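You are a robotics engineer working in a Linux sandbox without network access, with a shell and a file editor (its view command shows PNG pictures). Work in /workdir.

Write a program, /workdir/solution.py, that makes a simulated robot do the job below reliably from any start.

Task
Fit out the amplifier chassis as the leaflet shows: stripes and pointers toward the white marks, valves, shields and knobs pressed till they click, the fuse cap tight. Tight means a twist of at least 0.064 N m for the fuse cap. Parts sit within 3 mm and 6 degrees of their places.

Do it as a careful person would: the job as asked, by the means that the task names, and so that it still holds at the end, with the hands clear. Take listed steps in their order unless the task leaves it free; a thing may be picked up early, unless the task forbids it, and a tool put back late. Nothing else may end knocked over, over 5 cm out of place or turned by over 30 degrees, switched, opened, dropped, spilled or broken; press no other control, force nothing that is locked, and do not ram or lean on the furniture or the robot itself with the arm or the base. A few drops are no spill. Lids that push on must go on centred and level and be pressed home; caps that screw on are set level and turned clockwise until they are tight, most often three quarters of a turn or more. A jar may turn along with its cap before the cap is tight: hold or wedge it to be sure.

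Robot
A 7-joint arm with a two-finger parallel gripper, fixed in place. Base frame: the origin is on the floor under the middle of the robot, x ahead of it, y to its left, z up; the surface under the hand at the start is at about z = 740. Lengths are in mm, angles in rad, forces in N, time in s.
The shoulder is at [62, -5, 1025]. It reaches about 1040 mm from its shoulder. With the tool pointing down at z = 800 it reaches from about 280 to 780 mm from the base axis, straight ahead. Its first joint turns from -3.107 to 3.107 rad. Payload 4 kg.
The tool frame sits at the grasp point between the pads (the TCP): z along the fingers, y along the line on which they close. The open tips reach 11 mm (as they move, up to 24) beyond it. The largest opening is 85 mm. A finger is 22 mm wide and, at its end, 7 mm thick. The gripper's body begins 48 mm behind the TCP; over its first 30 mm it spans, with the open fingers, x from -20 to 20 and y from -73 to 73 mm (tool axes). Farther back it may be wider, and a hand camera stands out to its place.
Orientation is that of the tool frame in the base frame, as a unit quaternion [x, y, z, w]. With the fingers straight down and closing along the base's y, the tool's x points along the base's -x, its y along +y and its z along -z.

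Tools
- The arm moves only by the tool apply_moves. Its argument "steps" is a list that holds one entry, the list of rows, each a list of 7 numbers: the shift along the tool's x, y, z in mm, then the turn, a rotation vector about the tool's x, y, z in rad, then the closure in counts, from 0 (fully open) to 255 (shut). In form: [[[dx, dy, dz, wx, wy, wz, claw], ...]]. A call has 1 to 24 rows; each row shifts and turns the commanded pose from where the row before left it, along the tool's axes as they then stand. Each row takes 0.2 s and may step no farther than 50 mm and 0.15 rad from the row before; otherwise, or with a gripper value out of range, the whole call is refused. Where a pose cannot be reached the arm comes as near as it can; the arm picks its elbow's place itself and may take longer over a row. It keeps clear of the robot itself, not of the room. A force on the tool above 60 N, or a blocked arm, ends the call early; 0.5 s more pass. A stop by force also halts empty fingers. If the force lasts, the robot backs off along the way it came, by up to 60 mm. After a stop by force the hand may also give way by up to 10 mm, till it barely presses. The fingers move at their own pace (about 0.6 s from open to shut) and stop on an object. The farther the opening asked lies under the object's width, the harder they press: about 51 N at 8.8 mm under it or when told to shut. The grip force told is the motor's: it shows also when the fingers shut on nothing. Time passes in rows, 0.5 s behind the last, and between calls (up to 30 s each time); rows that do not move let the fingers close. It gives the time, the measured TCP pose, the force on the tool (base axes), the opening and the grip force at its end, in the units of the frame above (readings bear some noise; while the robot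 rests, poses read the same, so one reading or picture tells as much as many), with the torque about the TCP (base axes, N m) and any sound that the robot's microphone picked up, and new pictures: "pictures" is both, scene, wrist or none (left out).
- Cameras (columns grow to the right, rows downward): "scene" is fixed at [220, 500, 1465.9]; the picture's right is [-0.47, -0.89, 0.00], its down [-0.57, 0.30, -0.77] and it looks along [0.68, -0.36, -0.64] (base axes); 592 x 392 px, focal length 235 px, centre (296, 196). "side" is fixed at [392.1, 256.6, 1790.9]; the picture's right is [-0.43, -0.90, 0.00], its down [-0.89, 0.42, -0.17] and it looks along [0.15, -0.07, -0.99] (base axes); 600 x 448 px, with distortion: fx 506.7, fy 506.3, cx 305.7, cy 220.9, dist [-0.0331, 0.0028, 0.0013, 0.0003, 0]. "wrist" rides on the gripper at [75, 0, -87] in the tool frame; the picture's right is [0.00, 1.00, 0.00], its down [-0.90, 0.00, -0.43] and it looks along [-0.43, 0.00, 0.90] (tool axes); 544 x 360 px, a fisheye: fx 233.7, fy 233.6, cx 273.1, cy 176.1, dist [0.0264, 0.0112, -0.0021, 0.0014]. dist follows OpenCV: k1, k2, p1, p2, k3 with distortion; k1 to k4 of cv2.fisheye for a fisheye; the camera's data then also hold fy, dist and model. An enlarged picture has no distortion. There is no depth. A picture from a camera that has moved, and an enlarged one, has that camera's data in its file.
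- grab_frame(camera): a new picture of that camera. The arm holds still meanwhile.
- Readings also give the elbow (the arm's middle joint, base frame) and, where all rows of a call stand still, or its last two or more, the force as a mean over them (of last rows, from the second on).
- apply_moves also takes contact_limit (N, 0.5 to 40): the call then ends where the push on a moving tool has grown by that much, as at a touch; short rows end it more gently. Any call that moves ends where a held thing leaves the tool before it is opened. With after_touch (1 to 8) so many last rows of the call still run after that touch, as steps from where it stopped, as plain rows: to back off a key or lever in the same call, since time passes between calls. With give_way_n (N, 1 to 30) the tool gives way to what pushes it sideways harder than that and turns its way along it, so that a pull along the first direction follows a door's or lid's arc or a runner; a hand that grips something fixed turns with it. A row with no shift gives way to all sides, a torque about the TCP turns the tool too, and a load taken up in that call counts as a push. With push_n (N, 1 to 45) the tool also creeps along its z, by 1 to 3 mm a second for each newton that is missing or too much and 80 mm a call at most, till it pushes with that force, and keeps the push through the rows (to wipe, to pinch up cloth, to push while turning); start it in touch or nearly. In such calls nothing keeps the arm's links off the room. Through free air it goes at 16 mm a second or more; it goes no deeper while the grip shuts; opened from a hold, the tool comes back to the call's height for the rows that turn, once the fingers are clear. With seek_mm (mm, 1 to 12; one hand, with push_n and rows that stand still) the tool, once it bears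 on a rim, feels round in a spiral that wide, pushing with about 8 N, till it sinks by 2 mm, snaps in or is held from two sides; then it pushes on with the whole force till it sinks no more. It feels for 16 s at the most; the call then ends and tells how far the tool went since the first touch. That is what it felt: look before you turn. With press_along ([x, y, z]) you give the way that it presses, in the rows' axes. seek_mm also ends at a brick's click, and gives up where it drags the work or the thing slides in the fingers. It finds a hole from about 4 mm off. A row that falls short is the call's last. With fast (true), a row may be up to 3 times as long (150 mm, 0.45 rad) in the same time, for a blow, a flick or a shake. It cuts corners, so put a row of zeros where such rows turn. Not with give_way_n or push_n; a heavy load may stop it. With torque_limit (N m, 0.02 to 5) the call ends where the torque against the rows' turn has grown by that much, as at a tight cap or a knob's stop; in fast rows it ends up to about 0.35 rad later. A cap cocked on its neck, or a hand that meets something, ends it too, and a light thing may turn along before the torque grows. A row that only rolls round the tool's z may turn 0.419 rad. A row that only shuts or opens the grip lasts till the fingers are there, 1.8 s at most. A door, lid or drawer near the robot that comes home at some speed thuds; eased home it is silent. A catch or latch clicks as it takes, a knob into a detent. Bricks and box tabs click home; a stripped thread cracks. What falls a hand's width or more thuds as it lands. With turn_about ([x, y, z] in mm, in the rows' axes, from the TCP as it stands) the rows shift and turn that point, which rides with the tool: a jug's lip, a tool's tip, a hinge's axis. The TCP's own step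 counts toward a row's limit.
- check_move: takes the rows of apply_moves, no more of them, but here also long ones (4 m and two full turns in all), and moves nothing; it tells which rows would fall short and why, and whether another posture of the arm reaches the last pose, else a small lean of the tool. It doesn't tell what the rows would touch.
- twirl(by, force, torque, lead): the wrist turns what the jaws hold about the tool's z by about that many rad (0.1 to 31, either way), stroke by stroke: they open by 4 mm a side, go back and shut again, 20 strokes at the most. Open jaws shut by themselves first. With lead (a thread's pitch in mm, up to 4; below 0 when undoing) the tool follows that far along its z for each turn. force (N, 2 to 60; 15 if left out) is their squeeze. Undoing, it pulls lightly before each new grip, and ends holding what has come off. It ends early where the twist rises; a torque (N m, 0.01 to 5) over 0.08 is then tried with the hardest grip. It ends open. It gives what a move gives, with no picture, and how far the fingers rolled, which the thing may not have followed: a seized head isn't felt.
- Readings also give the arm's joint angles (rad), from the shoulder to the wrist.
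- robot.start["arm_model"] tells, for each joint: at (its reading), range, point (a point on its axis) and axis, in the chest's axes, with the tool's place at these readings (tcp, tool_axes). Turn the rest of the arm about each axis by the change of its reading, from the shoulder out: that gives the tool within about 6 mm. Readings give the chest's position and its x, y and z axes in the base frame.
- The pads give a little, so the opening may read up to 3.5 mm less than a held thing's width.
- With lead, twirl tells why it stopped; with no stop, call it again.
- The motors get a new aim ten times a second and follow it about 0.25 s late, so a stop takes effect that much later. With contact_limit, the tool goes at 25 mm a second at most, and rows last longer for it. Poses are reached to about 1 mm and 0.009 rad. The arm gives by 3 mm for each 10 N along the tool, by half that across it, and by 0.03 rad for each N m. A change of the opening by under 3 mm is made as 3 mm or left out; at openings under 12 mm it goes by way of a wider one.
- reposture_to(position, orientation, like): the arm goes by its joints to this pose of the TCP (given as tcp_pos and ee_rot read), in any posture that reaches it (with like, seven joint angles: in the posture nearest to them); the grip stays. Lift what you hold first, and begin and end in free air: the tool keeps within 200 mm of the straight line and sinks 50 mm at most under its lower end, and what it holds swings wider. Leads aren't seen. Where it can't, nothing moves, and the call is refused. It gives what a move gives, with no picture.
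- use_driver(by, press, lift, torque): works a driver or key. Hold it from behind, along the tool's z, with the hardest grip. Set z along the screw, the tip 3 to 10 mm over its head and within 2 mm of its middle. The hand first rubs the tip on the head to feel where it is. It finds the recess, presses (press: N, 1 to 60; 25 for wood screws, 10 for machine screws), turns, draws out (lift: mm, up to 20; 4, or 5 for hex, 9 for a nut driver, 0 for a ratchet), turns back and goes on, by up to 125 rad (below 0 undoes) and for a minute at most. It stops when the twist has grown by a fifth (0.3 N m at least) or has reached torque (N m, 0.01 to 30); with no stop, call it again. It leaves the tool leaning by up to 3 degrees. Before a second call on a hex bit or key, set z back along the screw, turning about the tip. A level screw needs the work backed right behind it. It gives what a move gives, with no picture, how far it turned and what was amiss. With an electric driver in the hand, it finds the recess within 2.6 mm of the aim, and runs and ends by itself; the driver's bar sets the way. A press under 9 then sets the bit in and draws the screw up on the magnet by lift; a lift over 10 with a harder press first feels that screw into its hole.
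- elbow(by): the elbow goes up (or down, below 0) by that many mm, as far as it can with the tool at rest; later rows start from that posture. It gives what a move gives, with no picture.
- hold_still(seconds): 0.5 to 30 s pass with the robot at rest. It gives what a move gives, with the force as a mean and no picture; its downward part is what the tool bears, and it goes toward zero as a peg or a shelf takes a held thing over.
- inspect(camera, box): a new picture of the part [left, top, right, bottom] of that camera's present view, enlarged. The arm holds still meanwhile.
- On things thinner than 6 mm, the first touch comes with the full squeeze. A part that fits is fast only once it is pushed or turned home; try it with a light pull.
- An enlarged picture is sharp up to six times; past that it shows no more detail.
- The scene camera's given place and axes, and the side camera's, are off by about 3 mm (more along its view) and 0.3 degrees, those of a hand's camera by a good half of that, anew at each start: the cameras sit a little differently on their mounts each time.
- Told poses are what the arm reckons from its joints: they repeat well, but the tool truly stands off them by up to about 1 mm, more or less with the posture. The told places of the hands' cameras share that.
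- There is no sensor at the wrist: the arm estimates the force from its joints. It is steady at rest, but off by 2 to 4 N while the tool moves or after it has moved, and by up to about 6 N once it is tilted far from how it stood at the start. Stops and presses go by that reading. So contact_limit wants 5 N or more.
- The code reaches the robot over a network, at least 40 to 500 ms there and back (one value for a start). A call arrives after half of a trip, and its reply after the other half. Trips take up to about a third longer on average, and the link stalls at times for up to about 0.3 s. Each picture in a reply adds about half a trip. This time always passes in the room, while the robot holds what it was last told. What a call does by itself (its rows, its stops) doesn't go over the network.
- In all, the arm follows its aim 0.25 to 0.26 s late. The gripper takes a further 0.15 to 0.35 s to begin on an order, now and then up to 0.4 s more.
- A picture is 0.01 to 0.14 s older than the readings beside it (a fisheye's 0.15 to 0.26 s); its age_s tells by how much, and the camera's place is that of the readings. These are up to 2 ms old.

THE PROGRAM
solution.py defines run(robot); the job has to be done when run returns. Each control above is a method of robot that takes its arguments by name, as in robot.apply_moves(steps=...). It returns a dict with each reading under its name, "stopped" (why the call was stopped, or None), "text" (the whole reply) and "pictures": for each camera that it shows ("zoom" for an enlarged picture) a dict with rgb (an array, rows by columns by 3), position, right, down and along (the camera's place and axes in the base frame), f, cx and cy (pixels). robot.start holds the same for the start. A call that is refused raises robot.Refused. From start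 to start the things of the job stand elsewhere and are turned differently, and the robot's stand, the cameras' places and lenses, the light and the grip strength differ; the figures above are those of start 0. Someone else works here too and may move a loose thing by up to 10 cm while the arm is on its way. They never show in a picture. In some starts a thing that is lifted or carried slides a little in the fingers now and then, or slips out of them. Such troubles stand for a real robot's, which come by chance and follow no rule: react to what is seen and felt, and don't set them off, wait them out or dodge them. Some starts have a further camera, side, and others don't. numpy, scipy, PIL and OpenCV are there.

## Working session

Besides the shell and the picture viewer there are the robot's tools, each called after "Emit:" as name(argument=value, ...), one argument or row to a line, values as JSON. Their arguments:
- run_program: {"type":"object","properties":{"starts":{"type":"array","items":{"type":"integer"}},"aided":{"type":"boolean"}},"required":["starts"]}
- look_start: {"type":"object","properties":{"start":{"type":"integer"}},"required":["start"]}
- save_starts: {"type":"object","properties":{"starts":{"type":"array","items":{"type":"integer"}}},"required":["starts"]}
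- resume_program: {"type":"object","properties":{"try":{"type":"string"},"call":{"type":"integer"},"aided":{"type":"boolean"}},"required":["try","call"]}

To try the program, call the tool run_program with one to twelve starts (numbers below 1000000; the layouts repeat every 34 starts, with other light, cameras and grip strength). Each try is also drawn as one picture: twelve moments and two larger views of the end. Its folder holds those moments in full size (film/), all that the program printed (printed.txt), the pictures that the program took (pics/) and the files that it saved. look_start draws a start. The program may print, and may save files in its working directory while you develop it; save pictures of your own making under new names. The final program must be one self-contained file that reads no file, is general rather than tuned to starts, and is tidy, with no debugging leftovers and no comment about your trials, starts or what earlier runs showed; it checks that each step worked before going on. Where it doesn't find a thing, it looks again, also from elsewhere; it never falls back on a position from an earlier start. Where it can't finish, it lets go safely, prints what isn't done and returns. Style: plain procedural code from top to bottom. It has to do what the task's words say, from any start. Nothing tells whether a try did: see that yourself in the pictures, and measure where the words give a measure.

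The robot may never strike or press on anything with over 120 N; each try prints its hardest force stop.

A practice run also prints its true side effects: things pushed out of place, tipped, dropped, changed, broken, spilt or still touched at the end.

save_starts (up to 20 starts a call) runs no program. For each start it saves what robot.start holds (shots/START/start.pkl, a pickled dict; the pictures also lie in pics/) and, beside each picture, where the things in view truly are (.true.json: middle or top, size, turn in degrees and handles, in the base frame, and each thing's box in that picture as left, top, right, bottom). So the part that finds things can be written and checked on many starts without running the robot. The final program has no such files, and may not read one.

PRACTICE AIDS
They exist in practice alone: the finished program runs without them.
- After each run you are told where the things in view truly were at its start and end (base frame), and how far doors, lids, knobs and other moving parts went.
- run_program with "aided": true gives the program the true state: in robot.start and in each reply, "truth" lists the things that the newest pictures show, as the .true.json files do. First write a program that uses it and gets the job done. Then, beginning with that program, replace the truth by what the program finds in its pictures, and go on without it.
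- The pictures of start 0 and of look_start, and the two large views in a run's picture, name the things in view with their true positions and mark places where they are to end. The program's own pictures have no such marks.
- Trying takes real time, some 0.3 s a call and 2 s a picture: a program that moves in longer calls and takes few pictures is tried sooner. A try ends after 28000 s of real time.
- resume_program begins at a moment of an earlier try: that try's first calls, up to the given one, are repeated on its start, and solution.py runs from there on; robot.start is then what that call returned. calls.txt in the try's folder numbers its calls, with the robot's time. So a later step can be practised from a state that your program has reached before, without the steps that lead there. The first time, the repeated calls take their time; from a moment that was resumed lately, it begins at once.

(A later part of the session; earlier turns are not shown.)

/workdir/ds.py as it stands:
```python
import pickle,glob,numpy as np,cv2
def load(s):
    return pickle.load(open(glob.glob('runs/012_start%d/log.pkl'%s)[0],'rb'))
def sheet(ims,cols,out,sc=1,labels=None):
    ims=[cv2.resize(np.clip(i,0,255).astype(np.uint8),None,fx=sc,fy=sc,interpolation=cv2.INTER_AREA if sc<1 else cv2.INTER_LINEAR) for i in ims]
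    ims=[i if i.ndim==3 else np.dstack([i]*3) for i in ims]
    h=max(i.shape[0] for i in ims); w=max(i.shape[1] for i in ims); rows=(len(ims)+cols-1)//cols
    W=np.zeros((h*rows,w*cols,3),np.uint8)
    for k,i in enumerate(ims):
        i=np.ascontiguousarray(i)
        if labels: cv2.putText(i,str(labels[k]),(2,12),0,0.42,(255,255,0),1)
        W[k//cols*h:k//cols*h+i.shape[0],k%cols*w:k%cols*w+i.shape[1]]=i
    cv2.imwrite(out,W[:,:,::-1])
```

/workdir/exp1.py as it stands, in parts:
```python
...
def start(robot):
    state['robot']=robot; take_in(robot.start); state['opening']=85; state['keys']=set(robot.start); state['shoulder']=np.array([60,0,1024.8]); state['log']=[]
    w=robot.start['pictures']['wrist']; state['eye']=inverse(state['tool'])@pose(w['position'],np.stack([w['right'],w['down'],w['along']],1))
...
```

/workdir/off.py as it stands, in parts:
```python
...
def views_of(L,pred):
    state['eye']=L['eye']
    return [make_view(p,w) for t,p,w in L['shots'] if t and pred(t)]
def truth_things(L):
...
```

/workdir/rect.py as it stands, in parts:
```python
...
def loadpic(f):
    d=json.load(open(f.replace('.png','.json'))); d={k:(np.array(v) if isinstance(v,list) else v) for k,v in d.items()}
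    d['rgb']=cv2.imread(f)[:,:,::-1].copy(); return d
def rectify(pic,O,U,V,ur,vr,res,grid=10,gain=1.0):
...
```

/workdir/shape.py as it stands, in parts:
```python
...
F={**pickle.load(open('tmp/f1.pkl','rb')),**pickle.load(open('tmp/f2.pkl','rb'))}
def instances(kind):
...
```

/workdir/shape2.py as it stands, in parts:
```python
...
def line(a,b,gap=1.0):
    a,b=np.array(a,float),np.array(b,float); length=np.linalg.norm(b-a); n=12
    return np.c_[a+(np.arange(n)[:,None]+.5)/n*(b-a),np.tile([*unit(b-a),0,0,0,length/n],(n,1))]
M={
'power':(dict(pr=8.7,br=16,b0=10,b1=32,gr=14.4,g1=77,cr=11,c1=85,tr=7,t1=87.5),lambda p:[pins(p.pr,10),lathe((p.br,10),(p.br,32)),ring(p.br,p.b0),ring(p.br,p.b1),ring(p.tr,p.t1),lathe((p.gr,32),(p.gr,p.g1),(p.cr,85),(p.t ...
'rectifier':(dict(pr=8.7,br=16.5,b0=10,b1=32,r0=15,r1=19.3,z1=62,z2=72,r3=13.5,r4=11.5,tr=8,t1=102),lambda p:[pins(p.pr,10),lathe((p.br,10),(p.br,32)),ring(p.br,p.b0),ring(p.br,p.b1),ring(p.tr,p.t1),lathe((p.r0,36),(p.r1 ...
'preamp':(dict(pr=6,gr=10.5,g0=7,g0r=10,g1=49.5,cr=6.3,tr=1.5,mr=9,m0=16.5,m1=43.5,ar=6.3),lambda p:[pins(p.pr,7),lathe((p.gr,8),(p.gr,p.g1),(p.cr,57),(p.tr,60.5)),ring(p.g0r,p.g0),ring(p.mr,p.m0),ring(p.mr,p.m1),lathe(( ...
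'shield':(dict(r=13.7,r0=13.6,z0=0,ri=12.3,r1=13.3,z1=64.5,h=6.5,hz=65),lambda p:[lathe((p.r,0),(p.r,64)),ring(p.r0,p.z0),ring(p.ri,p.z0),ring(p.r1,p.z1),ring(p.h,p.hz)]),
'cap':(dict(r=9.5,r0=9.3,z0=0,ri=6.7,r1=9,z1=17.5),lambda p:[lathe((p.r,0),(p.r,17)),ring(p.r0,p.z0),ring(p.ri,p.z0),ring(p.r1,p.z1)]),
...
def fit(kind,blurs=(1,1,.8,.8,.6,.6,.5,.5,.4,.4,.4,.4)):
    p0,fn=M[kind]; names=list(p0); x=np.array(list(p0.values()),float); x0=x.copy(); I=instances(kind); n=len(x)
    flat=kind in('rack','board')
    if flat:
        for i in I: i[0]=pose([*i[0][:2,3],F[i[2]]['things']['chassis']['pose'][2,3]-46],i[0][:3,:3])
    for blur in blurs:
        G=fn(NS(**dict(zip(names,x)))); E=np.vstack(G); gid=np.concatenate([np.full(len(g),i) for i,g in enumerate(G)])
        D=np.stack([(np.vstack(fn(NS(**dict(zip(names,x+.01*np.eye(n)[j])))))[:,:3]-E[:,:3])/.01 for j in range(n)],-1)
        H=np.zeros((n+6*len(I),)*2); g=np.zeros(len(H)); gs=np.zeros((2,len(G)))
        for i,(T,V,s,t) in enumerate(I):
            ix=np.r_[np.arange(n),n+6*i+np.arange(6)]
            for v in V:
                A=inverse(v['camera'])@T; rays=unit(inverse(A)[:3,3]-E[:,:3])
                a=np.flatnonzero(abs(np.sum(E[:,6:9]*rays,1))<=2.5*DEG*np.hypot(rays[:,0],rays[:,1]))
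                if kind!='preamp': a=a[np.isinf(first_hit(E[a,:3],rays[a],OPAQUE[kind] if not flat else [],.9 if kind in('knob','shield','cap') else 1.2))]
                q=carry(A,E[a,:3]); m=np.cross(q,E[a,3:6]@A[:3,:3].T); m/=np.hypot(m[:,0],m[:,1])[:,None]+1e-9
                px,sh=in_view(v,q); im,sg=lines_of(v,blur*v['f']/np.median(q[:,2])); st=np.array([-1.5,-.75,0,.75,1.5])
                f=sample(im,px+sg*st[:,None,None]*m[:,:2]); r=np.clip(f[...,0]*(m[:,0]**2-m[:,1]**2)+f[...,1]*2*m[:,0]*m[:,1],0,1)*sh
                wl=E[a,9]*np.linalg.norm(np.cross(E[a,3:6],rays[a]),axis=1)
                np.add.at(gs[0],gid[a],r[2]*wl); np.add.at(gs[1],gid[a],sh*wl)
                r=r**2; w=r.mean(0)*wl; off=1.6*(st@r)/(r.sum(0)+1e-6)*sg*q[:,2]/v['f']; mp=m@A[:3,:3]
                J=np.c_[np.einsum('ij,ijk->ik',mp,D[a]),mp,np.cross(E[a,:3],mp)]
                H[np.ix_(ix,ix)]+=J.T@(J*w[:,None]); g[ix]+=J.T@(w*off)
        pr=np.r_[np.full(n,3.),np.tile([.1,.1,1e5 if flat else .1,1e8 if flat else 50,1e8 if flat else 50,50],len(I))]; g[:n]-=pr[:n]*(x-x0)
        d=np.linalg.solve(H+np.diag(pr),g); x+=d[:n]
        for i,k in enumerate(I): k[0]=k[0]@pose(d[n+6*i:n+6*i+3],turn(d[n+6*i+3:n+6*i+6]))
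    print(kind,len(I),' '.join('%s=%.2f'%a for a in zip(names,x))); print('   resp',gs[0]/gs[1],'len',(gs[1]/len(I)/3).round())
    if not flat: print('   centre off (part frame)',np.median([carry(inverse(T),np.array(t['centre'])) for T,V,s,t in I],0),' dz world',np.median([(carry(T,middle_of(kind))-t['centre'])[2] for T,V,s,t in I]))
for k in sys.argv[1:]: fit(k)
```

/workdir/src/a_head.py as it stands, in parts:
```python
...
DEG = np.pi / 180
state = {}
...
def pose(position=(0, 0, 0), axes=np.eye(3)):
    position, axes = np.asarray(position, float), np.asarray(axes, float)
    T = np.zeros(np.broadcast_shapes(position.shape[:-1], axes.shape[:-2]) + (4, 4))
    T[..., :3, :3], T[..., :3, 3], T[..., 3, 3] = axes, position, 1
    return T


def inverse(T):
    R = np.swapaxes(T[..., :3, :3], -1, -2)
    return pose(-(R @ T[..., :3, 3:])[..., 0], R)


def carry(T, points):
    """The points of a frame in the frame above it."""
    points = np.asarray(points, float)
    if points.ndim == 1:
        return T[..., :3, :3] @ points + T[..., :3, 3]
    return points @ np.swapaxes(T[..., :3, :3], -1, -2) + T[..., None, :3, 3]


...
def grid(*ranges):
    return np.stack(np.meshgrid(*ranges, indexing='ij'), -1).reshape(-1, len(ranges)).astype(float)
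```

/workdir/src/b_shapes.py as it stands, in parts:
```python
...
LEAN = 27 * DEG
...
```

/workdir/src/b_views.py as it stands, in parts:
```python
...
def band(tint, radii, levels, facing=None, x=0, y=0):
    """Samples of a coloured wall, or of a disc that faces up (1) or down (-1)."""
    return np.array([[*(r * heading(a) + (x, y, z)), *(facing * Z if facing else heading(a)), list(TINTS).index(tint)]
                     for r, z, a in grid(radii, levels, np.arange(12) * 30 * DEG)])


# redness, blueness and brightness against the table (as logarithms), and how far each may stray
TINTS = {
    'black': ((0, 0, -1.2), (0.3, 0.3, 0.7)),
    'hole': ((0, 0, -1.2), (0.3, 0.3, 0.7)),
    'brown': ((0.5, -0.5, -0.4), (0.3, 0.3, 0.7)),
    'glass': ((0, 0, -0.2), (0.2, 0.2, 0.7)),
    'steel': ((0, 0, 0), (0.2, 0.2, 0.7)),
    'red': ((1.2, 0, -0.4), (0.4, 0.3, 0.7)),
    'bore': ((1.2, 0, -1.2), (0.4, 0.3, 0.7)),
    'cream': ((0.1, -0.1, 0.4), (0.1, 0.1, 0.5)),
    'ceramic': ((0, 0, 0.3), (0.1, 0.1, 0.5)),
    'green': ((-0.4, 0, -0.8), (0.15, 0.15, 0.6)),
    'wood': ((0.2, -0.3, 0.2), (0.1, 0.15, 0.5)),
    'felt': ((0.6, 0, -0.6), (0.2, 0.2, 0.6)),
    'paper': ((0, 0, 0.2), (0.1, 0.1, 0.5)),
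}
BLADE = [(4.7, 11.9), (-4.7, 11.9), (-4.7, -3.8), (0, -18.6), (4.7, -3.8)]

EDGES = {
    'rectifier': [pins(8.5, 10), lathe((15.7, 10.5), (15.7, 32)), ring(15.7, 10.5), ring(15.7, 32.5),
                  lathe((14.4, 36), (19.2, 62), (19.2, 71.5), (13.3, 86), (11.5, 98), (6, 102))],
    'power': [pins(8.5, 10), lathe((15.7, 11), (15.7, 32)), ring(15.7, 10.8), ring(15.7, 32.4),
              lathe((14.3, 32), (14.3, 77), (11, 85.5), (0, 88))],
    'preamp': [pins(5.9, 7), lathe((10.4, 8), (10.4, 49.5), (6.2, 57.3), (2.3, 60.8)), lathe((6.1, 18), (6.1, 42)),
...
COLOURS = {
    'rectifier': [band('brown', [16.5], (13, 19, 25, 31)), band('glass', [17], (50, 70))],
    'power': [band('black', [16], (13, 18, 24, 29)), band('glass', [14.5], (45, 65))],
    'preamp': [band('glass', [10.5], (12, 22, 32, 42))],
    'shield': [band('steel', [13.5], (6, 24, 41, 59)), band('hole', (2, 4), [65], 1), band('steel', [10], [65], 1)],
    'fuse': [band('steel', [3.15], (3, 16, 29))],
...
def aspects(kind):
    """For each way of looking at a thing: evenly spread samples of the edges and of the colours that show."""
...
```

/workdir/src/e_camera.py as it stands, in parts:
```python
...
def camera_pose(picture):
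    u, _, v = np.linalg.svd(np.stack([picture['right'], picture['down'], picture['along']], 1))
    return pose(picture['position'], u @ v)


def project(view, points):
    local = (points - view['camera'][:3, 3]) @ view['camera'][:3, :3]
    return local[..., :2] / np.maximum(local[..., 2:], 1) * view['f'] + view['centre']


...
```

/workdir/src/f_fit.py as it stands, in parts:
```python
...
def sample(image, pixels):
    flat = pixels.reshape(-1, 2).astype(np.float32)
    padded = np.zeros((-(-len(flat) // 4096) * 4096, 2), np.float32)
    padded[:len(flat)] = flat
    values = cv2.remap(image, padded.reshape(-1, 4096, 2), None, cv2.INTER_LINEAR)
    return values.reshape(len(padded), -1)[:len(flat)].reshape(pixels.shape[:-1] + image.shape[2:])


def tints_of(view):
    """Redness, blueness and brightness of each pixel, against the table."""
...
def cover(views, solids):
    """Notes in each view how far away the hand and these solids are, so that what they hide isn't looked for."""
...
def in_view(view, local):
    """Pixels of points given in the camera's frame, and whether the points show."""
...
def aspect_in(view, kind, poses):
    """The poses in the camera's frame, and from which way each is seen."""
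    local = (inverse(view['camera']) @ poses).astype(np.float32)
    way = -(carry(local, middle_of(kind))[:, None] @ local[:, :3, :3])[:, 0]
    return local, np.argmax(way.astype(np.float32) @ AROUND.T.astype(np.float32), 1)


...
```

View /workdir/tmp/a.png

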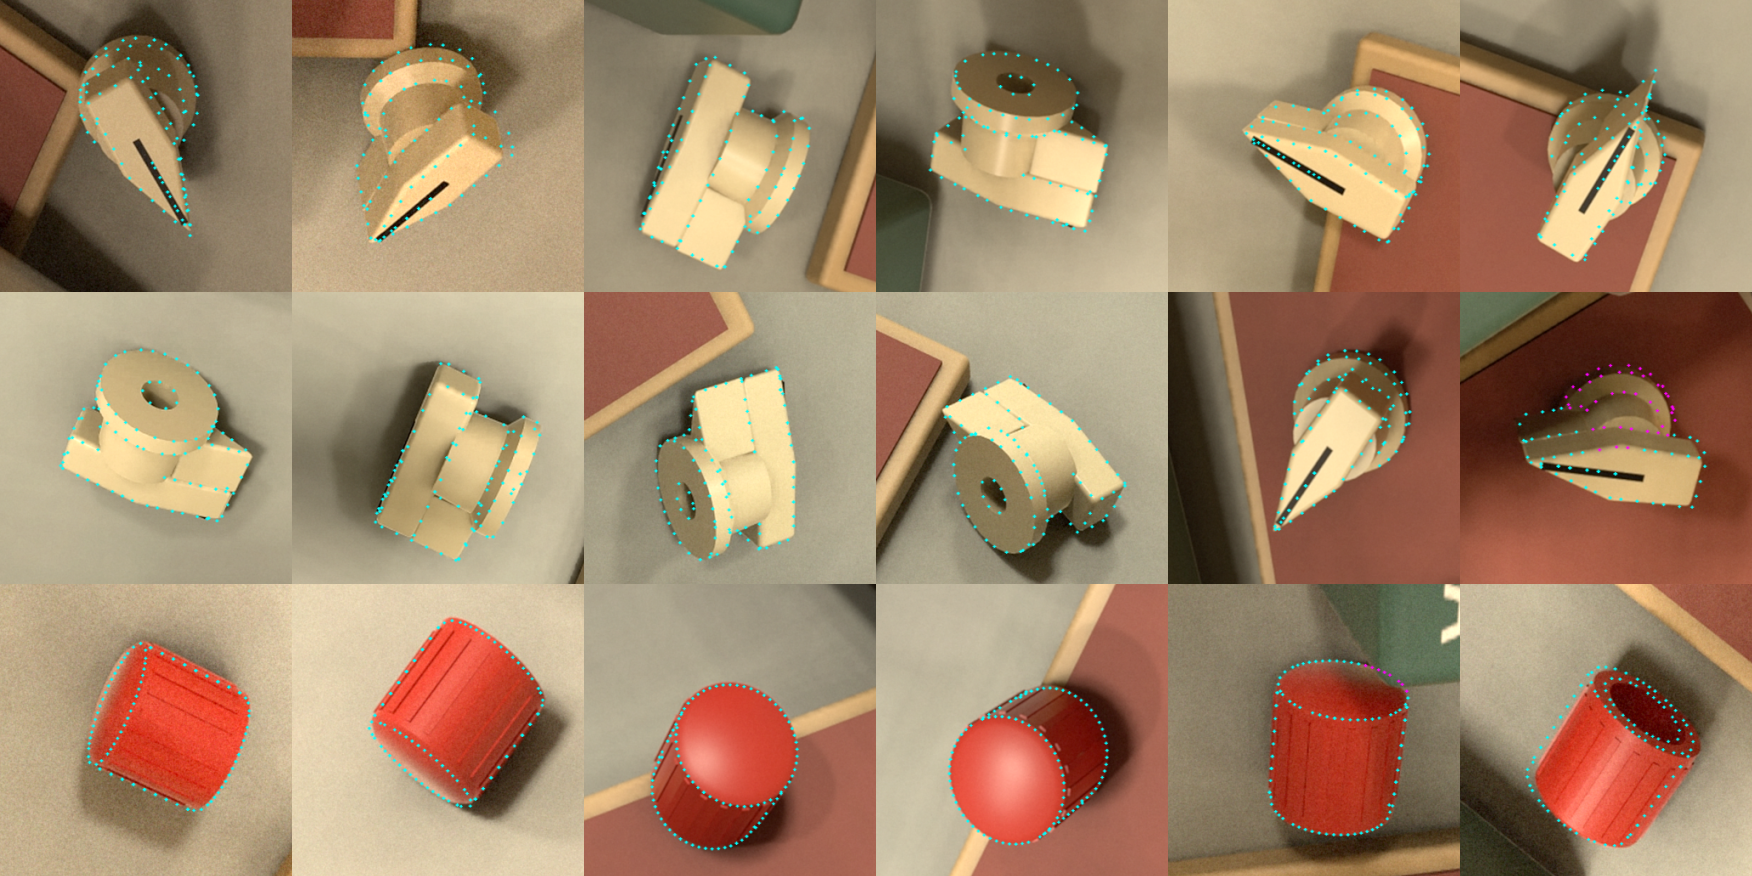

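```bash
cd /workdir && cat >> src/f_fit.py <<'EOF'


def table_grey(views):
    """The commonest tint among the brighter pixels, which is the table's."""
    r, g, b = np.log(np.vstack([cv2.blur(view['rgb'], (5, 5))[::4, ::4].reshape(-1, 3) for view in views]) + 4).T
    tints = np.c_[r - g, b - g][g > np.percentile(g, 50)]
    grey = np.median(tints, 0)
    for reach in (0.2, 0.1, 0.05):
        grey = np.median(tints[np.argsort(np.linalg.norm(tints - grey, axis=1))[:len(tints) // 2]], 0)
    return grey
EOF
cat > col.py <<'EOF'
exec(open('/workdir/shape.py').read().split("if __name__")[0])
import collections
S=collections.defaultdict(list); G={}
for s in F:
    L=load(s); G[s]=table_grey(views_of(L,lambda t:t[0]=='board')); print(s,G[s],table_grey(views_of(L,lambda t:t[0]=='wide')),end=' | ')
print()
for k in EDGES:
    for T,V,s,t in instances(k):
        state['grey']=G[s]
        for v in V:
            local,a=aspect_in(v,k,T[None]); sp=aspects(k)[1][a[0]]; px,sh=in_view(v,carry(local[0],sp[:,:3])); c=sample(tints_of(v),px)
            for i,cc in zip(sp[sh,3].astype(int),c[sh]): S[(k,list(TINTS)[i])].append(cc)
for k,v in S.items():
    v=np.array(v); p=np.percentile(v,[5,50,95],axis=0); print('%-26s'%(k,),len(v),' r',p[:,0],' b',p[:,1],' l',p[:,2])
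EOF
python col.py
```

```text
68 [ 0.16 -0.26] [ 0.15 -0.25] | 69 [ 0.1  -0.21] [ 0.09 -0.21] | 70 [ 0.1  -0.23] [ 0.09 -0.22] | 71 [ 0.04 -0.18] [ 0.05 -0.19] | 72 [ 0.06 -0.2 ] [ 0.06 -0.19] | 73 [ 0.05 -0.2 ] [ 0.05 -0.2 ] | 74 [ 0.06 -0.2 ] [ 0.06 -0.19] | 75 [ 0.09 -0.23] [ 0.08 -0.22] | 76 [ 0.07 -0.19] [ 0.06 -0.19] | 77 [ 0.09 -0.22] [ 0.08 -0.21] | 78 [ 0.05 -0.19] [ 0.05 -0.19] | 79 [ 0.11 -0.21] [ 0.11 -0.21] | 
('rectifier', 'brown')     80  r [0.15 0.45 0.57]  b [-0.59 -0.43 -0.09]  l [-1.31 -0.85 -0.37]
('rectifier', 'glass')     40  r [-0.05 -0.01  0.22]  b [-0.25  0.01  0.06]  l [-0.87 -0.43 -0.32]
('power', 'black')         419  r [-0.01  0.05  0.24]  b [-0.42 -0.01  0.07]  l [-1.95 -1.29 -0.11]
('power', 'glass')         216  r [-0.05 -0.01  0.15]  b [-0.2   0.02  0.07]  l [-0.97 -0.54 -0.21]
('preamp', 'glass')        693  r [-0.04 -0.01  0.11]  b [-0.16  0.01  0.06]  l [-0.75 -0.4  -0.04]
('shield', 'steel')        1075  r [-0.01  0.04  0.28]  b [-0.14 -0.01  0.09]  l [-0.67 -0.17  0.78]
('shield', 'hole')         106  r [0.   0.08 0.23]  b [-0.21 -0.06  0.06]  l [-1.93 -1.45 -0.43]
('cap', 'red')             350  r [0.58 1.19 1.43]  b [-0.36 -0.18  0.04]  l [-1.28 -0.8  -0.15]
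('cap', 'bore')            32  r [1.51 1.65 1.8 ]  b [-0.16  0.05  0.24]  l [-2.37 -2.06 -1.17]
('knob', 'cream')          1053  r [0.05 0.09 0.18]  b [-0.35 -0.18 -0.12]  l [-0.72  0.17  0.87]
('knob', 'black')          235  r [0.02 0.09 0.2 ]  b [-0.31 -0.14  0.03]  l [-1.89 -0.94  0.13]
('chassis', 'green')       940  r [-0.29 -0.23 -0.14]  b [-0.09 -0.04  0.01]  l [-0.74 -0.41 -0.14]
('chassis', 'black')       162  r [0.   0.02 0.1 ]  b [-0.02  0.06  0.09]  l [-1.48 -0.86 -0.28]
('chassis', 'ceramic')     1577  r [0.01 0.03 0.09]  b [-0.27 -0.04 -0.01]  l [-1.67  0.41  0.65]
('rack', 'wood')           4692  r [0.06 0.18 0.2 ]  b [-0.28 -0.24 -0.06]  l [-0.71 -0.01  0.16]
('board', 'felt')          3634  r [0.07 0.55 0.61]  b [-0.14 -0.05 -0.  ]  l [-1.14 -0.58 -0.21]
('board', 'wood')          966  r [0.14 0.17 0.2 ]  b [-0.28 -0.21 -0.17]  l [-0.4   0.1   0.23]
```

```bash
cd /workdir && python - <<'EOF'
s=open('src/b_views.py').read()
a=s.index("TINTS = {"); b=s.index("BLADE = ")
s=s[:a]+"""TINTS = {
    'black': ((0.06, -0.03, -1.35), (0.12, 0.15, 0.5)),
    'brown': ((0.45, -0.43, -0.85), (0.12, 0.13, 0.5)),
    'glass': ((0.0, 0.01, -0.45), (0.06, 0.07, 0.35)),
    'steel': ((0.04, -0.01, 0.0), (0.08, 0.08, 0.6)),
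    'red': ((1.2, -0.18, -0.75), (0.25, 0.17, 0.5)),
    'bore': ((1.6, 0.0, -2.0), (0.3, 0.25, 0.45)),
    'cream': ((0.1, -0.2, 0.15), (0.05, 0.065, 0.6)),
    'ceramic': ((0.03, -0.04, 0.4), (0.06, 0.07, 0.4)),
    'green': ((-0.23, -0.04, -0.5), (0.07, 0.06, 0.55)),
    'wood': ((0.18, -0.24, 0.0), (0.045, 0.05, 0.45)),
    'felt': ((0.55, -0.05, -0.6), (0.08, 0.07, 0.5)),
    'teal': ((-0.6, 0.1, -0.5), (0.2, 0.1, 0.6)),
    'paper': ((0.03, 0.0, 0.1), (0.06, 0.06, 0.4)),
}
"""+s[b:]
s=s.replace("band('hole',","band('black',")
open('src/b_views.py','w').write(s)
EOF
python - <<'EOF'
exec(open('/workdir/off.py').read())
from rect import rectify
ims=[]
for s in (71,73,78):
    L=load(s); th=truth_things(L); T=th['leaflet']['pose']
    V=views_of(L,lambda t:t[0] in('wide','extra'))
    for v in V:
        c=carry(inverse(T),v['camera'][:3,3])
        im=np.ascontiguousarray((255*np.clip(v['rgb']/np.percentile(v['rgb'],99.5),0,1)**.7).astype(np.uint8))
        def ln(a,b,col):
            P=carry(T,np.linspace(a,b,40)); ok=carry(inverse(v['camera']),P)[:,2]>50
            for p in project(v,P)[ok]:
                if abs(p).max()<3000: cv2.circle(im,tuple(int(x) for x in p),1,col,-1)
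        top=np.array([0,297*np.sin(LEAN),297*np.cos(LEAN)])
        for x in(-210,210): ln([x,0,0],top+x*X,(0,255,255)); 
        ln([-210,0,0],[210,0,0],(0,255,255)); ln(top-210*X,top+210*X,(0,255,255)); ln([-210,193,0],[210,193,0],(255,0,255))
        pc=project(v,carry(T,np.array([0,100,100.])))
        if abs(pc-272).max()<420: ims.append(im)
print(len(ims)); sheet(ims[:8],4,'tmp/a.png',.8)
EOF
```

```text
6
```

View /workdir/tmp/a.png

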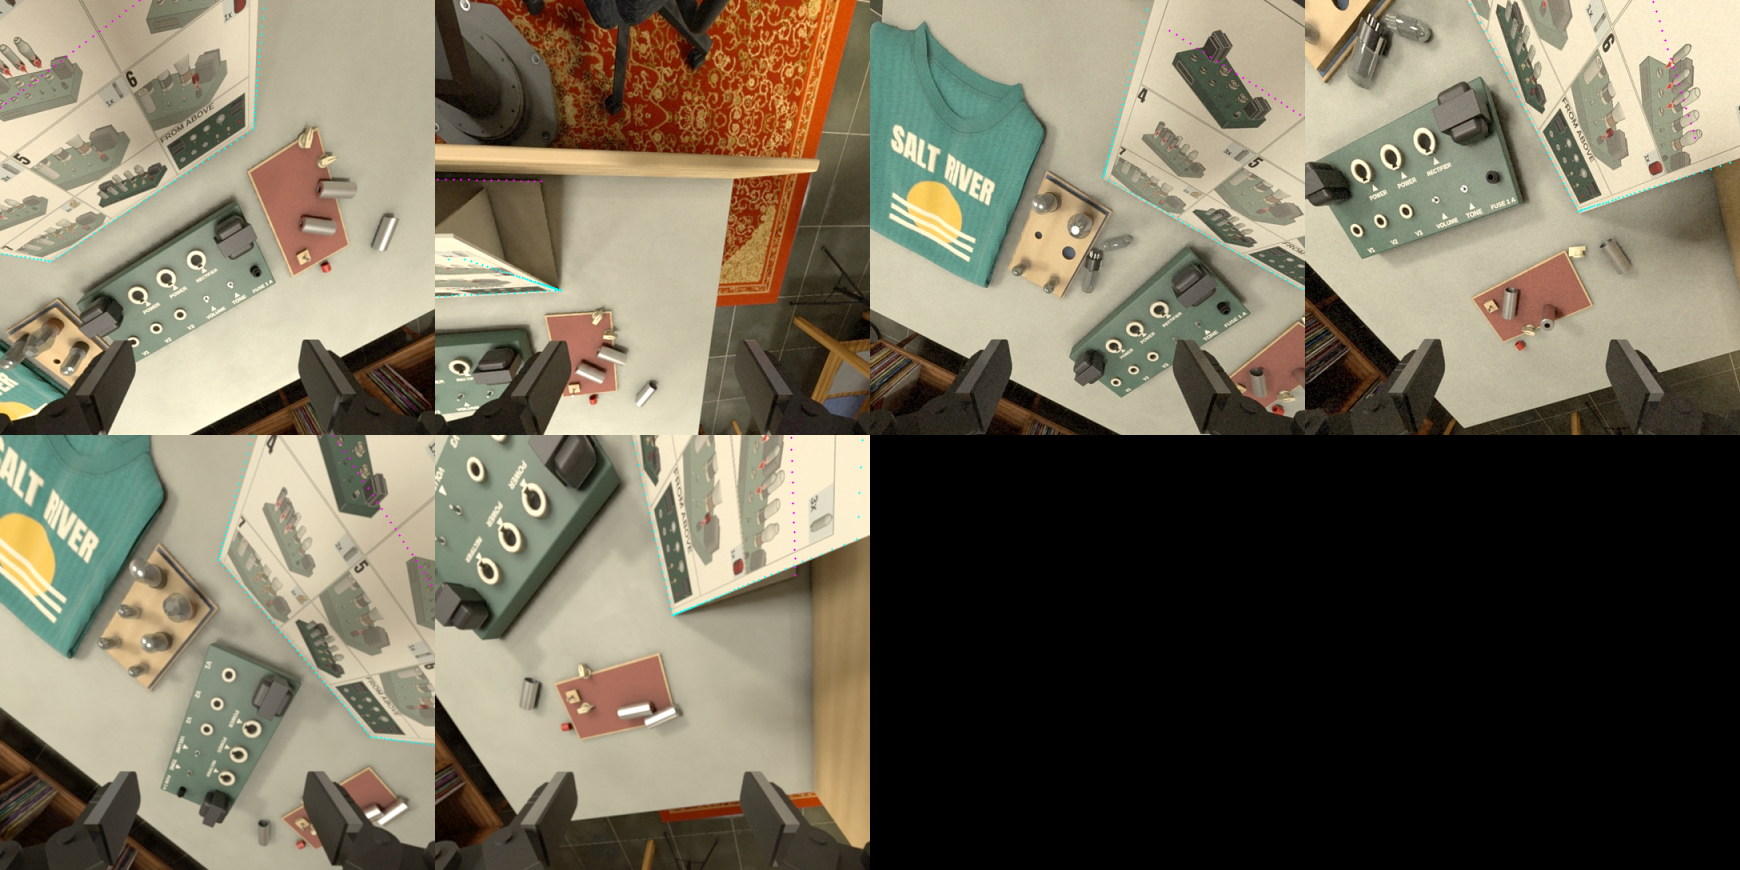

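```bash
cd /workdir && python - <<'EOF'
exec(open('/workdir/off.py').read())
from rect import rectify,loadpic
import json
ims=[]
for s in (0,10,8):
    L=load(68+s); th=truth_things(L); T=th['leaflet']['pose']
    for cam in('side','scene'):
        f=glob.glob('shots/%d/pics/*%s.png'%(s,cam))
        if not f: continue
        p=loadpic(f[0]); up=T[:3,:3]@[0,np.sin(LEAN),np.cos(LEAN)]
        if cam=='scene':
            if s!=8: ims.append(rectify(p,T[:3,3],T[:3,0],-up,(-230,230),(-310,20),.6,20))
            ims.append(rectify(p,carry(T,[0,205.,0]),T[:3,0],-Z,(-900,700),(-320,60),2.0,50))
sheet(ims,2,'tmp/a.png')
for s in range(34):
    S=pickle.load(open('shots/%d/start.pkl'%s,'rb')); print(s,np.round(S['pictures']['scene']['position']),np.round(S['tcp_pos']),'side' in S['pictures'],np.round(S['chest position'][2]),end=' | ')
EOF
```

```text
0 [ 220.  500. 1466.] [ 541.  -57. 1014.] True 1025.0 | 1 [ 400.  650. 1470.] [ 293.  354. 1096.] True 1025.0 | 2 [ 400. -500. 1310.] [ 324. -327. 1054.] True 1025.0 | 3 [ 400. -650. 1319.] [ 476. -104. 1090.] True 1025.0 | 4 [  50.  500. 1479.] [ 430. -161. 1074.] True 1025.0 | 5 [ 220.  500. 1319.] [ 454. -298. 1049.] True 1025.0 | 6 [  50. -500. 1319.] [ 389.  245. 1114.] True 1025.0 | 7 [ 400.  650. 1479.] [ 387. -253. 1114.] True 1025.0 | 8 [  50.  500. 1479.] [ 465. -271. 1028.] True 1025.0 | 9 [ 400.  500. 1478.] [ 288.  358. 1103.] True 1025.0 | 10 [ 220. -650. 1319.] [ 456.  -60. 1063.] True 1025.0 | 11 [  50.  500. 1470.] [ 450.  -94. 1100.] True 1025.0 | 12 [ 220. -500. 1479.] [ 120. -445. 1044.] True 1025.0 | 13 [ 220.  650. 1319.] [ 434.  152. 1054.] True 1025.0 | 14 [ 400.  500. 1310.] [ 320. -321. 1100.] True 1025.0 | 15 [ 400. -500. 1457.] [ 359. -287. 1082.] True 1025.0 | 16 [  50. -500. 1319.] [ 425.  176. 1049.]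 True 1025.0 | 17 [  50.  500. 1479.] [ 449. -101. 1108.] True 1025.0 | 18 [ 400.  650. 1479.] [ 474. -265. 1028.] True 1025.0 | 19 [  50. -650. 1470.] [ 456.   55. 1081.] True 1025.0 | 20 [ 220.  500. 1479.] [ 440. -133. 1108.] True 1025.0 | 21 [ 220. -500. 1470.] [ 472.  211. 1039.] True 1025.0 | 22 [  50. -500. 1310.] [ 476.  263. 1031.] True 1025.0 | 23 [ 220.  500. 1479.] [ 524. -146. 1030.] True 1025.0 | 24 [  50. -500. 1479.] [ 466. -281. 1018.] True 1025.0 | 25 [ 220. -500. 1479.] [ 457.  -52. 1056.] True 1025.0 | 26 [  50. -650. 1470.] [ 244.  390. 1028.] True 1025.0 | 27 [  50. -500. 1319.] [ 472.  -86. 1010.] True 1025.0 | 28 [ 400.  650. 1470.] [ 385.  180. 1032.] True 1025.0 | 29 [ 220.  650. 1470.] [ 538.  -80. 1004.] True 1025.0 | 30 [ 220.  500. 1479.] [ 484.  -69. 1048.] True 1025.0 | 31 [ 400.  500. 1306.] [ 342.  274. 1061.] True 1025.0 | 32 [  50. -500. 1310.] [ 414.  198. 1017.] True 1025.0 | 33 [  50. -500. 1319.] [ 399.  134. 1068.] True 1025.0 | 
```

View /workdir/tmp/a.png

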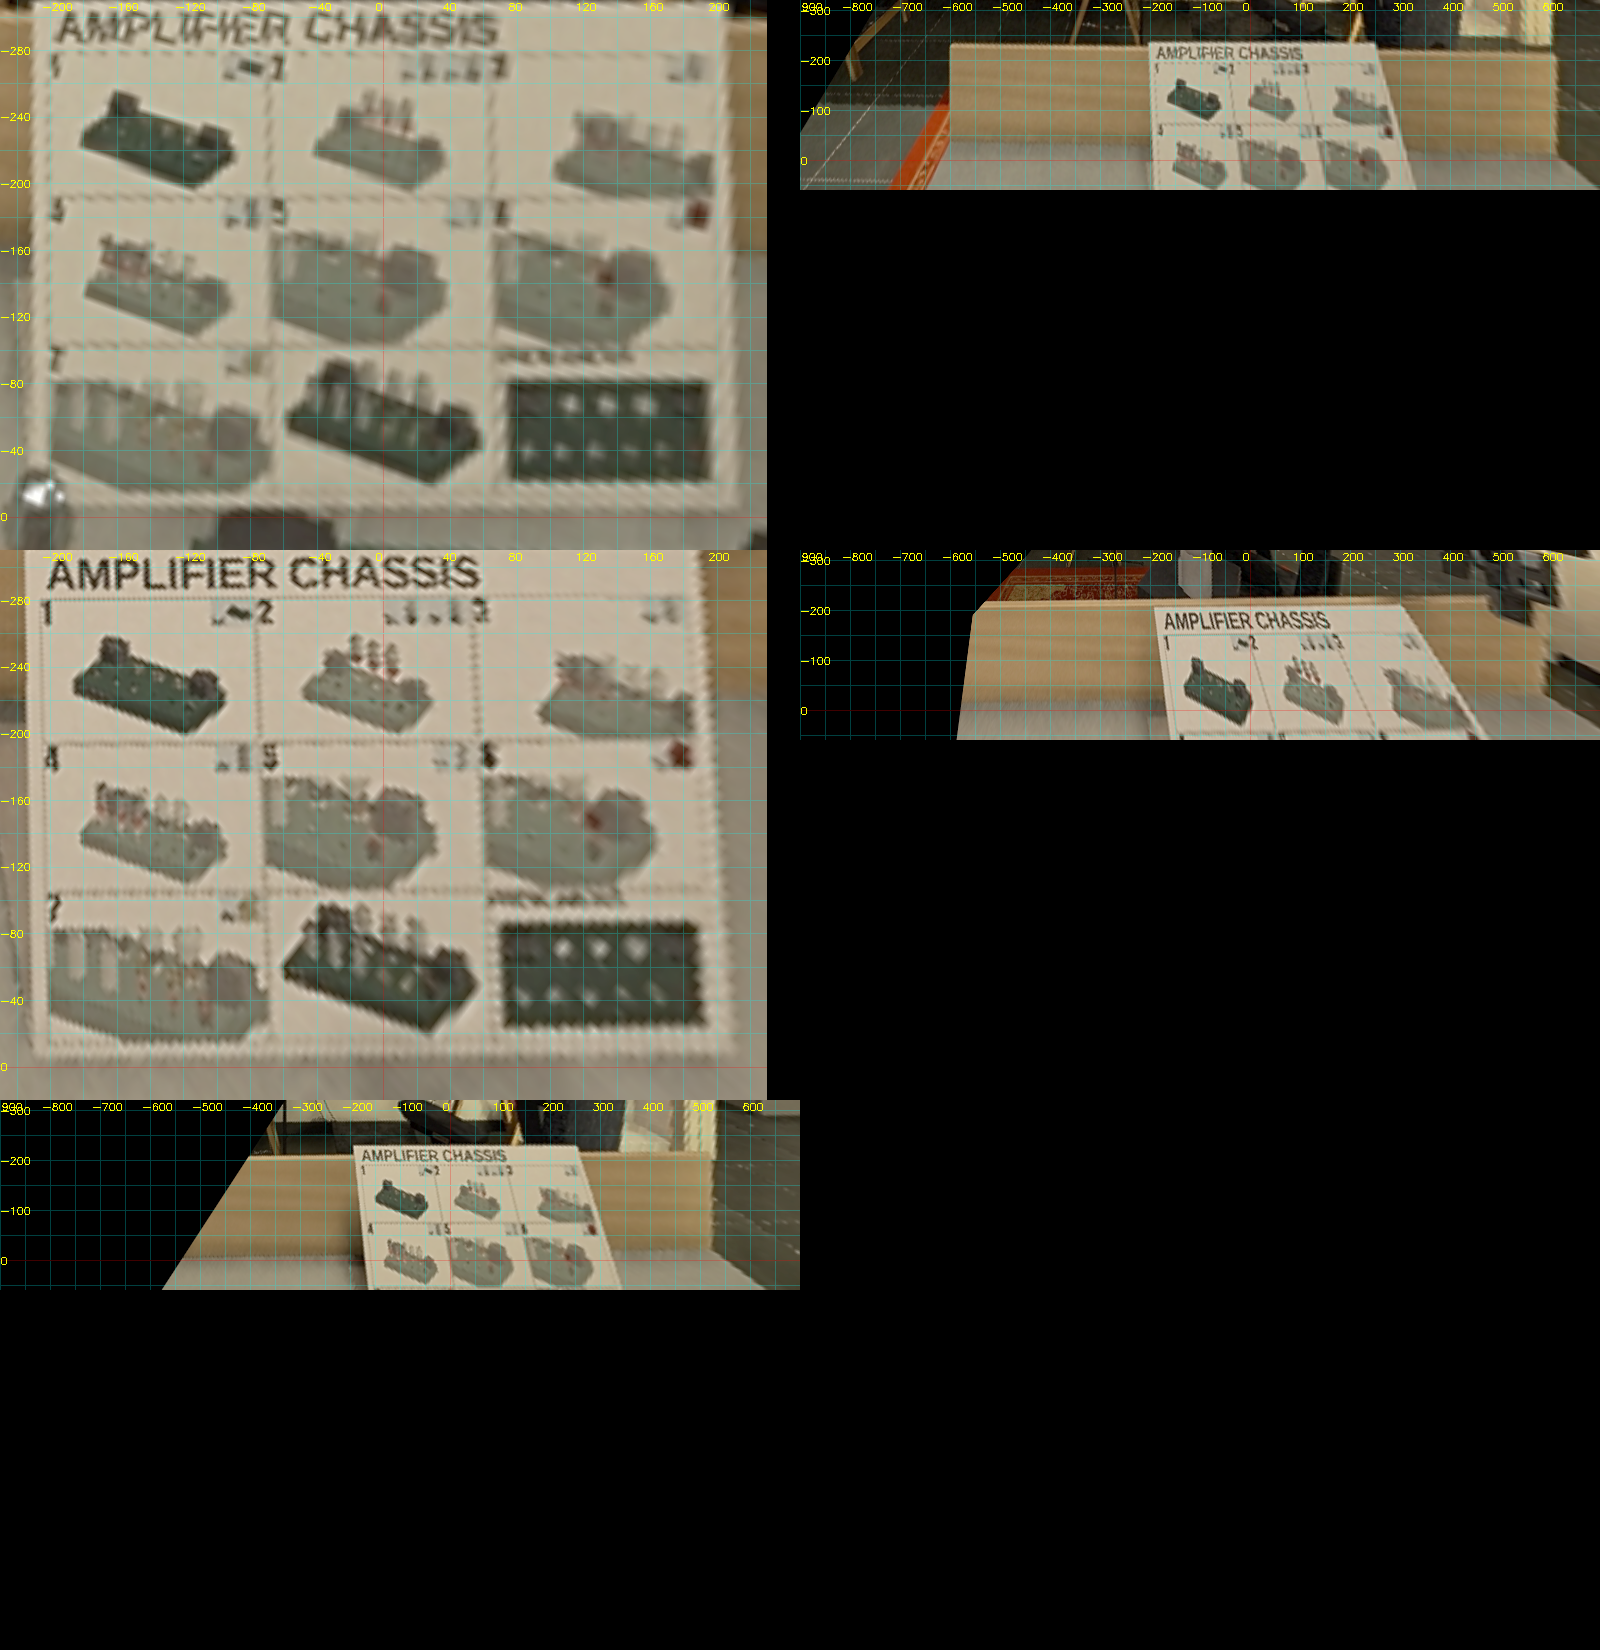

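```bash
cd /workdir && cat >> off.py <<'EOF'
import json
def start_views(s,cams=('scene',)):
    S=pickle.load(open('/workdir/shots/%d/start.pkl'%s,'rb')); V=[]
    for c in cams:
        p=S['pictures'][c]; rgb=p['rgb']
        if c=='side':
            K=np.array([[p['f'],0,p['cx']],[0,p['fy'],p['cy']],[0,0,1]]); rgb=cv2.undistort(rgb,K,np.array(p['dist']))
        V.append(dict(camera=camera_pose(p),f=p['f'],centre=np.array([p['cx'],p['cy']]),rgb=rgb.astype(np.float32),tool=pose([0,0,-999]),width=85))
    T={}
    for f in glob.glob('/workdir/shots/%d/pics/*.true.json'%s):
        d=json.load(open(f)); d=d if isinstance(d,list) else d.get('things',d)
        for t in d:
            if t['name'] in KINDS: T[(KINDS[t['name']],tuple(t['centre']))]=t
    return V,dict(truth=T)
KINDS={'amplifier chassis':'chassis','power valve':'power','rectifier valve':'rectifier','preamp valve':'preamp','valve shield':'shield','pointer knob':'knob','fuse cap':'cap','cartridge fuse':'fuse','shield board':'board','valve rack':'rack','amplifier leaflet':'leaflet'}
EOF
python - <<'EOF'
exec(open('/workdir/off.py').read())
V,L=start_views(5); v=V[0]
for px in ((404,296),(350,250)):
    r=v['camera'][:3,:3]@np.r_[(np.array(px)-v['centre'])/v['f'],1]; o=v['camera'][:3,3]; print(o+r*(740-o[2])/r[2])
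src=open('shape2.py').read().split("for k in sys.argv")[0].replace("exec(open('/workdir/shape.py').read().split(\"if __name__\")[0])","")
def instances(kind):
    out=[]
    for s in range(34):
        V,L=start_views(s,('scene','side')); th=truth_things(L)
        if 'leaflet' not in th: continue
        if s<12: V+=views_of(load(68+s),lambda t:t[0] in('wide','extra'))
        cover(V,[]); out.append([th['leaflet']['pose'],V,s,None])
    return out
exec(src.replace("flat=kind in('rack','board')","flat=True").replace("    if flat:\n        for i in I: i[0]=pose([*i[0][:2,3],F[i[2]]['things']['chassis']['pose'][2,3]-46],i[0][:3,:3])\n","").replace("[.1,.1,1e5","[50,50,1e5"))
def leaf(p):
    P=lambda x,v:(x,p.y0+v*np.sin(p.lean/200),v*np.cos(p.lean/200))
    box=lambda x0,x1,v0,v1:[line(P(x0,v0),P(x1,v0)),line(P(x0,v1),P(x1,v1)),line(P(x0,v0),P(x0,v1)),line(P(x1,v0),P(x1,v1))]
    return box(-p.w,p.w,p.v0,p.v1)+box(p.a,p.b,p.c,p.d)+[line(P(-200,v),P(200,v)) for v in(p.g1,p.g2,p.g3)]+[line(P(x,14),P(x,270)) for x in(-p.gx,p.gx)]
M['leaflet']=(dict(lean=22*DEG*200,y0=0,w=210,v0=0,v1=290,a=75,b=196,c=18,d=76,g1=95,g2=178,g3=260,gx=67),leaf)
fit('leaflet',(8,8,8,6,6,6,4,4,4,3,3,2,2,2))
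EOF
```

```text
[-57.4  157.42 740.  ]
[ 84.31   4.95 740.  ]
leaflet 8 lean=89.89 y0=1.57 w=209.28 v0=3.11 v1=288.69 a=74.08 b=209.85 c=7.86 d=82.68 g1=82.11 g2=166.49 g3=233.11 gx=67.33
   resp [0.51 0.22 0.49 0.59 0.44 0.61 0.59 0.66 0.36 0.26 0.13 0.32 0.32] len [340. 231. 172. 161. 115. 110.  45.  41. 308. 281. 251. 150. 150.]
```

```bash
cd /workdir && python - <<'EOF'
exec(open('/workdir/off.py').read())
ims=[]
for s in (0,8,10):
    V,_=start_views(s,('scene','side')); L=load(68+s); T=truth_things(L)['leaflet']['pose']
    for lean in (20,24):
        for v in V:
            P=grid(np.arange(320,-20,-1),np.arange(-230,230)); up=np.array([0,np.sin(lean*DEG),np.cos(lean*DEG)])
            im=sample(v['rgb'],project(v,carry(T,P[:,:1]*up+P[:,1:]*X))).reshape(340,460,3); im=im/np.percentile(im,99)*255
            for z in range(0,320,50): im[320-z,::3]=(0,255,255)
            for x in(-210,0,210): im[::3,230+x]=(0,255,255)
            ims.append(im)
sheet(ims,4,'tmp/a.png',.9)
EOF
```

```text
(no output)
```

View /workdir/tmp/a.png

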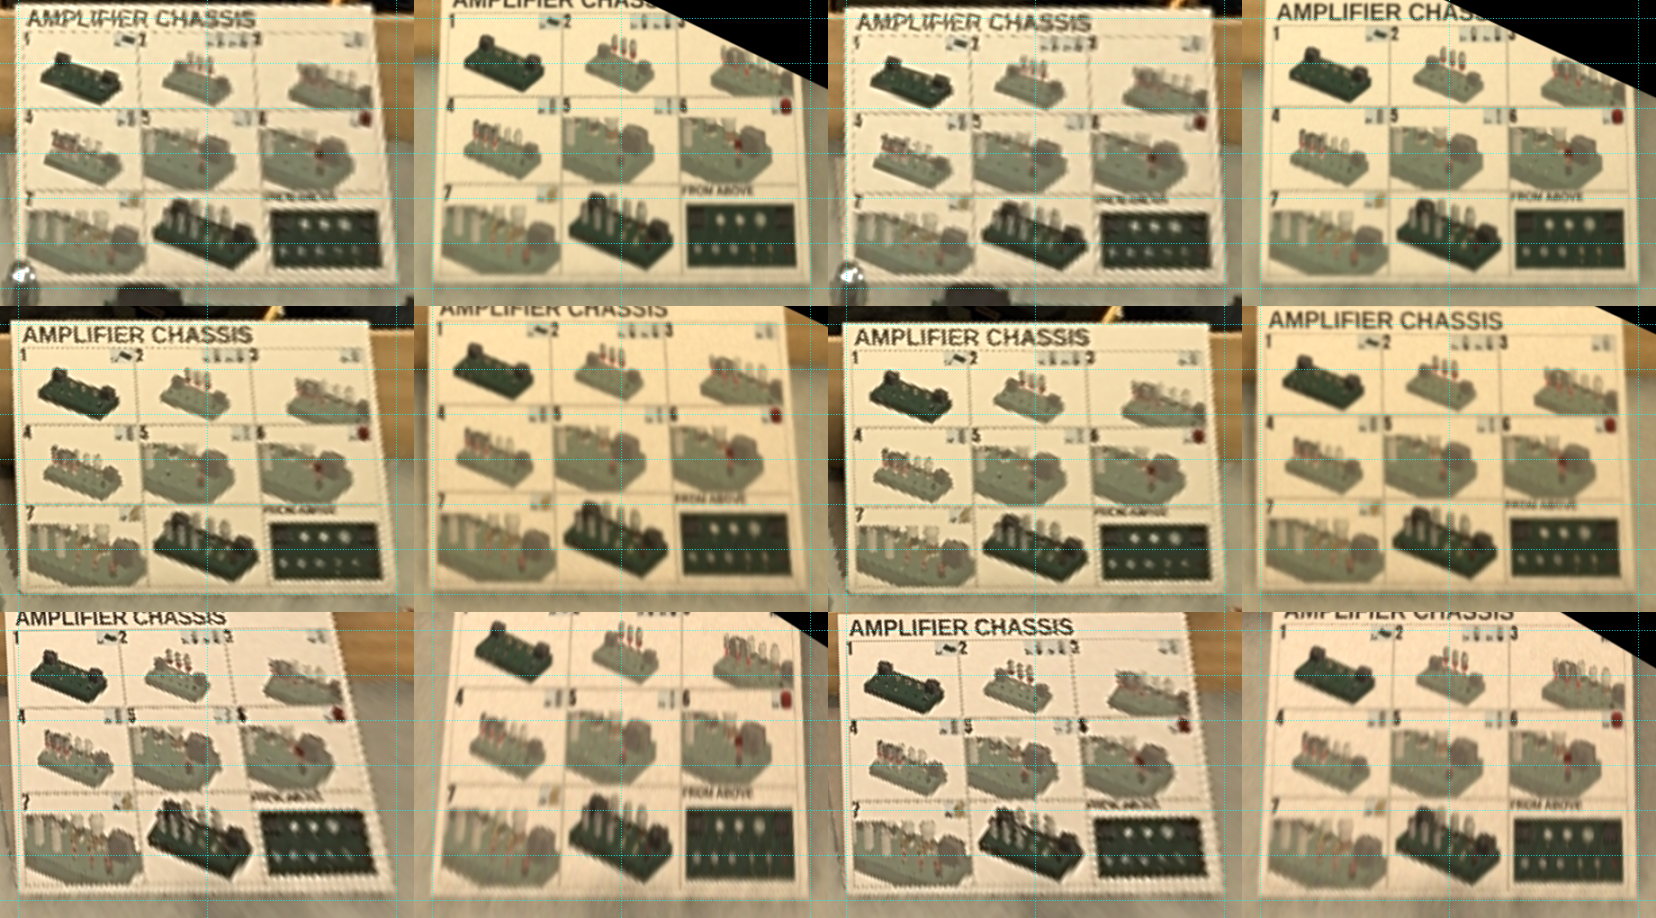

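```bash
cd /workdir && python - <<'EOF'
exec(open('/workdir/off.py').read())
src=open('shape2.py').read().split("for k in sys.argv")[0].replace("exec(open('/workdir/shape.py').read().split(\"if __name__\")[0])","")
def instances(kind):
    out=[]
    for s in range(12):
        V,L=start_views(s,('scene','side')); L=load(68+s); th=truth_things(L)
        V+=views_of(L,lambda t:t[0] in('wide','extra'))
        cover(V,[]); out.append([th['leaflet']['pose'],V,s,None])
    return out
exec(src.replace("flat=kind in('rack','board')","flat=True").replace("    if flat:\n        for i in I: i[0]=pose([*i[0][:2,3],F[i[2]]['things']['chassis']['pose'][2,3]-46],i[0][:3,:3])\n","").replace("[.1,.1,1e5","[50,50,1e5"))
def leaf(p):
    P=lambda x,v:(x,p.y0+v*np.sin(p.lean/200),v*np.cos(p.lean/200))
    box=lambda x0,x1,v0,v1:[line(P(x0,v0),P(x1,v0)),line(P(x0,v1),P(x1,v1)),line(P(x0,v0),P(x0,v1)),line(P(x1,v0),P(x1,v1))]
    return box(-p.w,p.w,p.v0,p.v1)+box(p.a,p.b,p.c,p.d)+[line(P(-200,v),P(200,v)) for v in(p.g1,p.g2,p.g3)]+[line(P(x,14),P(x,270)) for x in(-p.gx,p.gx)]
M['leaflet']=(dict(lean=31*DEG*200,y0=0,w=210,v0=3,v1=310,a=75,b=196,c=21,d=81,g1=100,g2=187,g3=274,gx=67),leaf)
fit('leaflet',(4,4,4,3,3,3,3,2,2,2,2,2))
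EOF
```

```text
/workdir/src/f_fit.py:25: RuntimeWarning: invalid value encountered in log2
  level = int(np.clip(np.round(2 * np.log2(blur)), 0, 9))
Traceback (most recent call last):
  File "<stdin>", line 16, in <module>
  File "<string>", line 34, in fit
  File "/workdir/src/f_fit.py", line 25, in lines_of
    level = int(np.clip(np.round(2 * np.log2(blur)), 0, 9))
ValueError: cannot convert float NaN to integer
```

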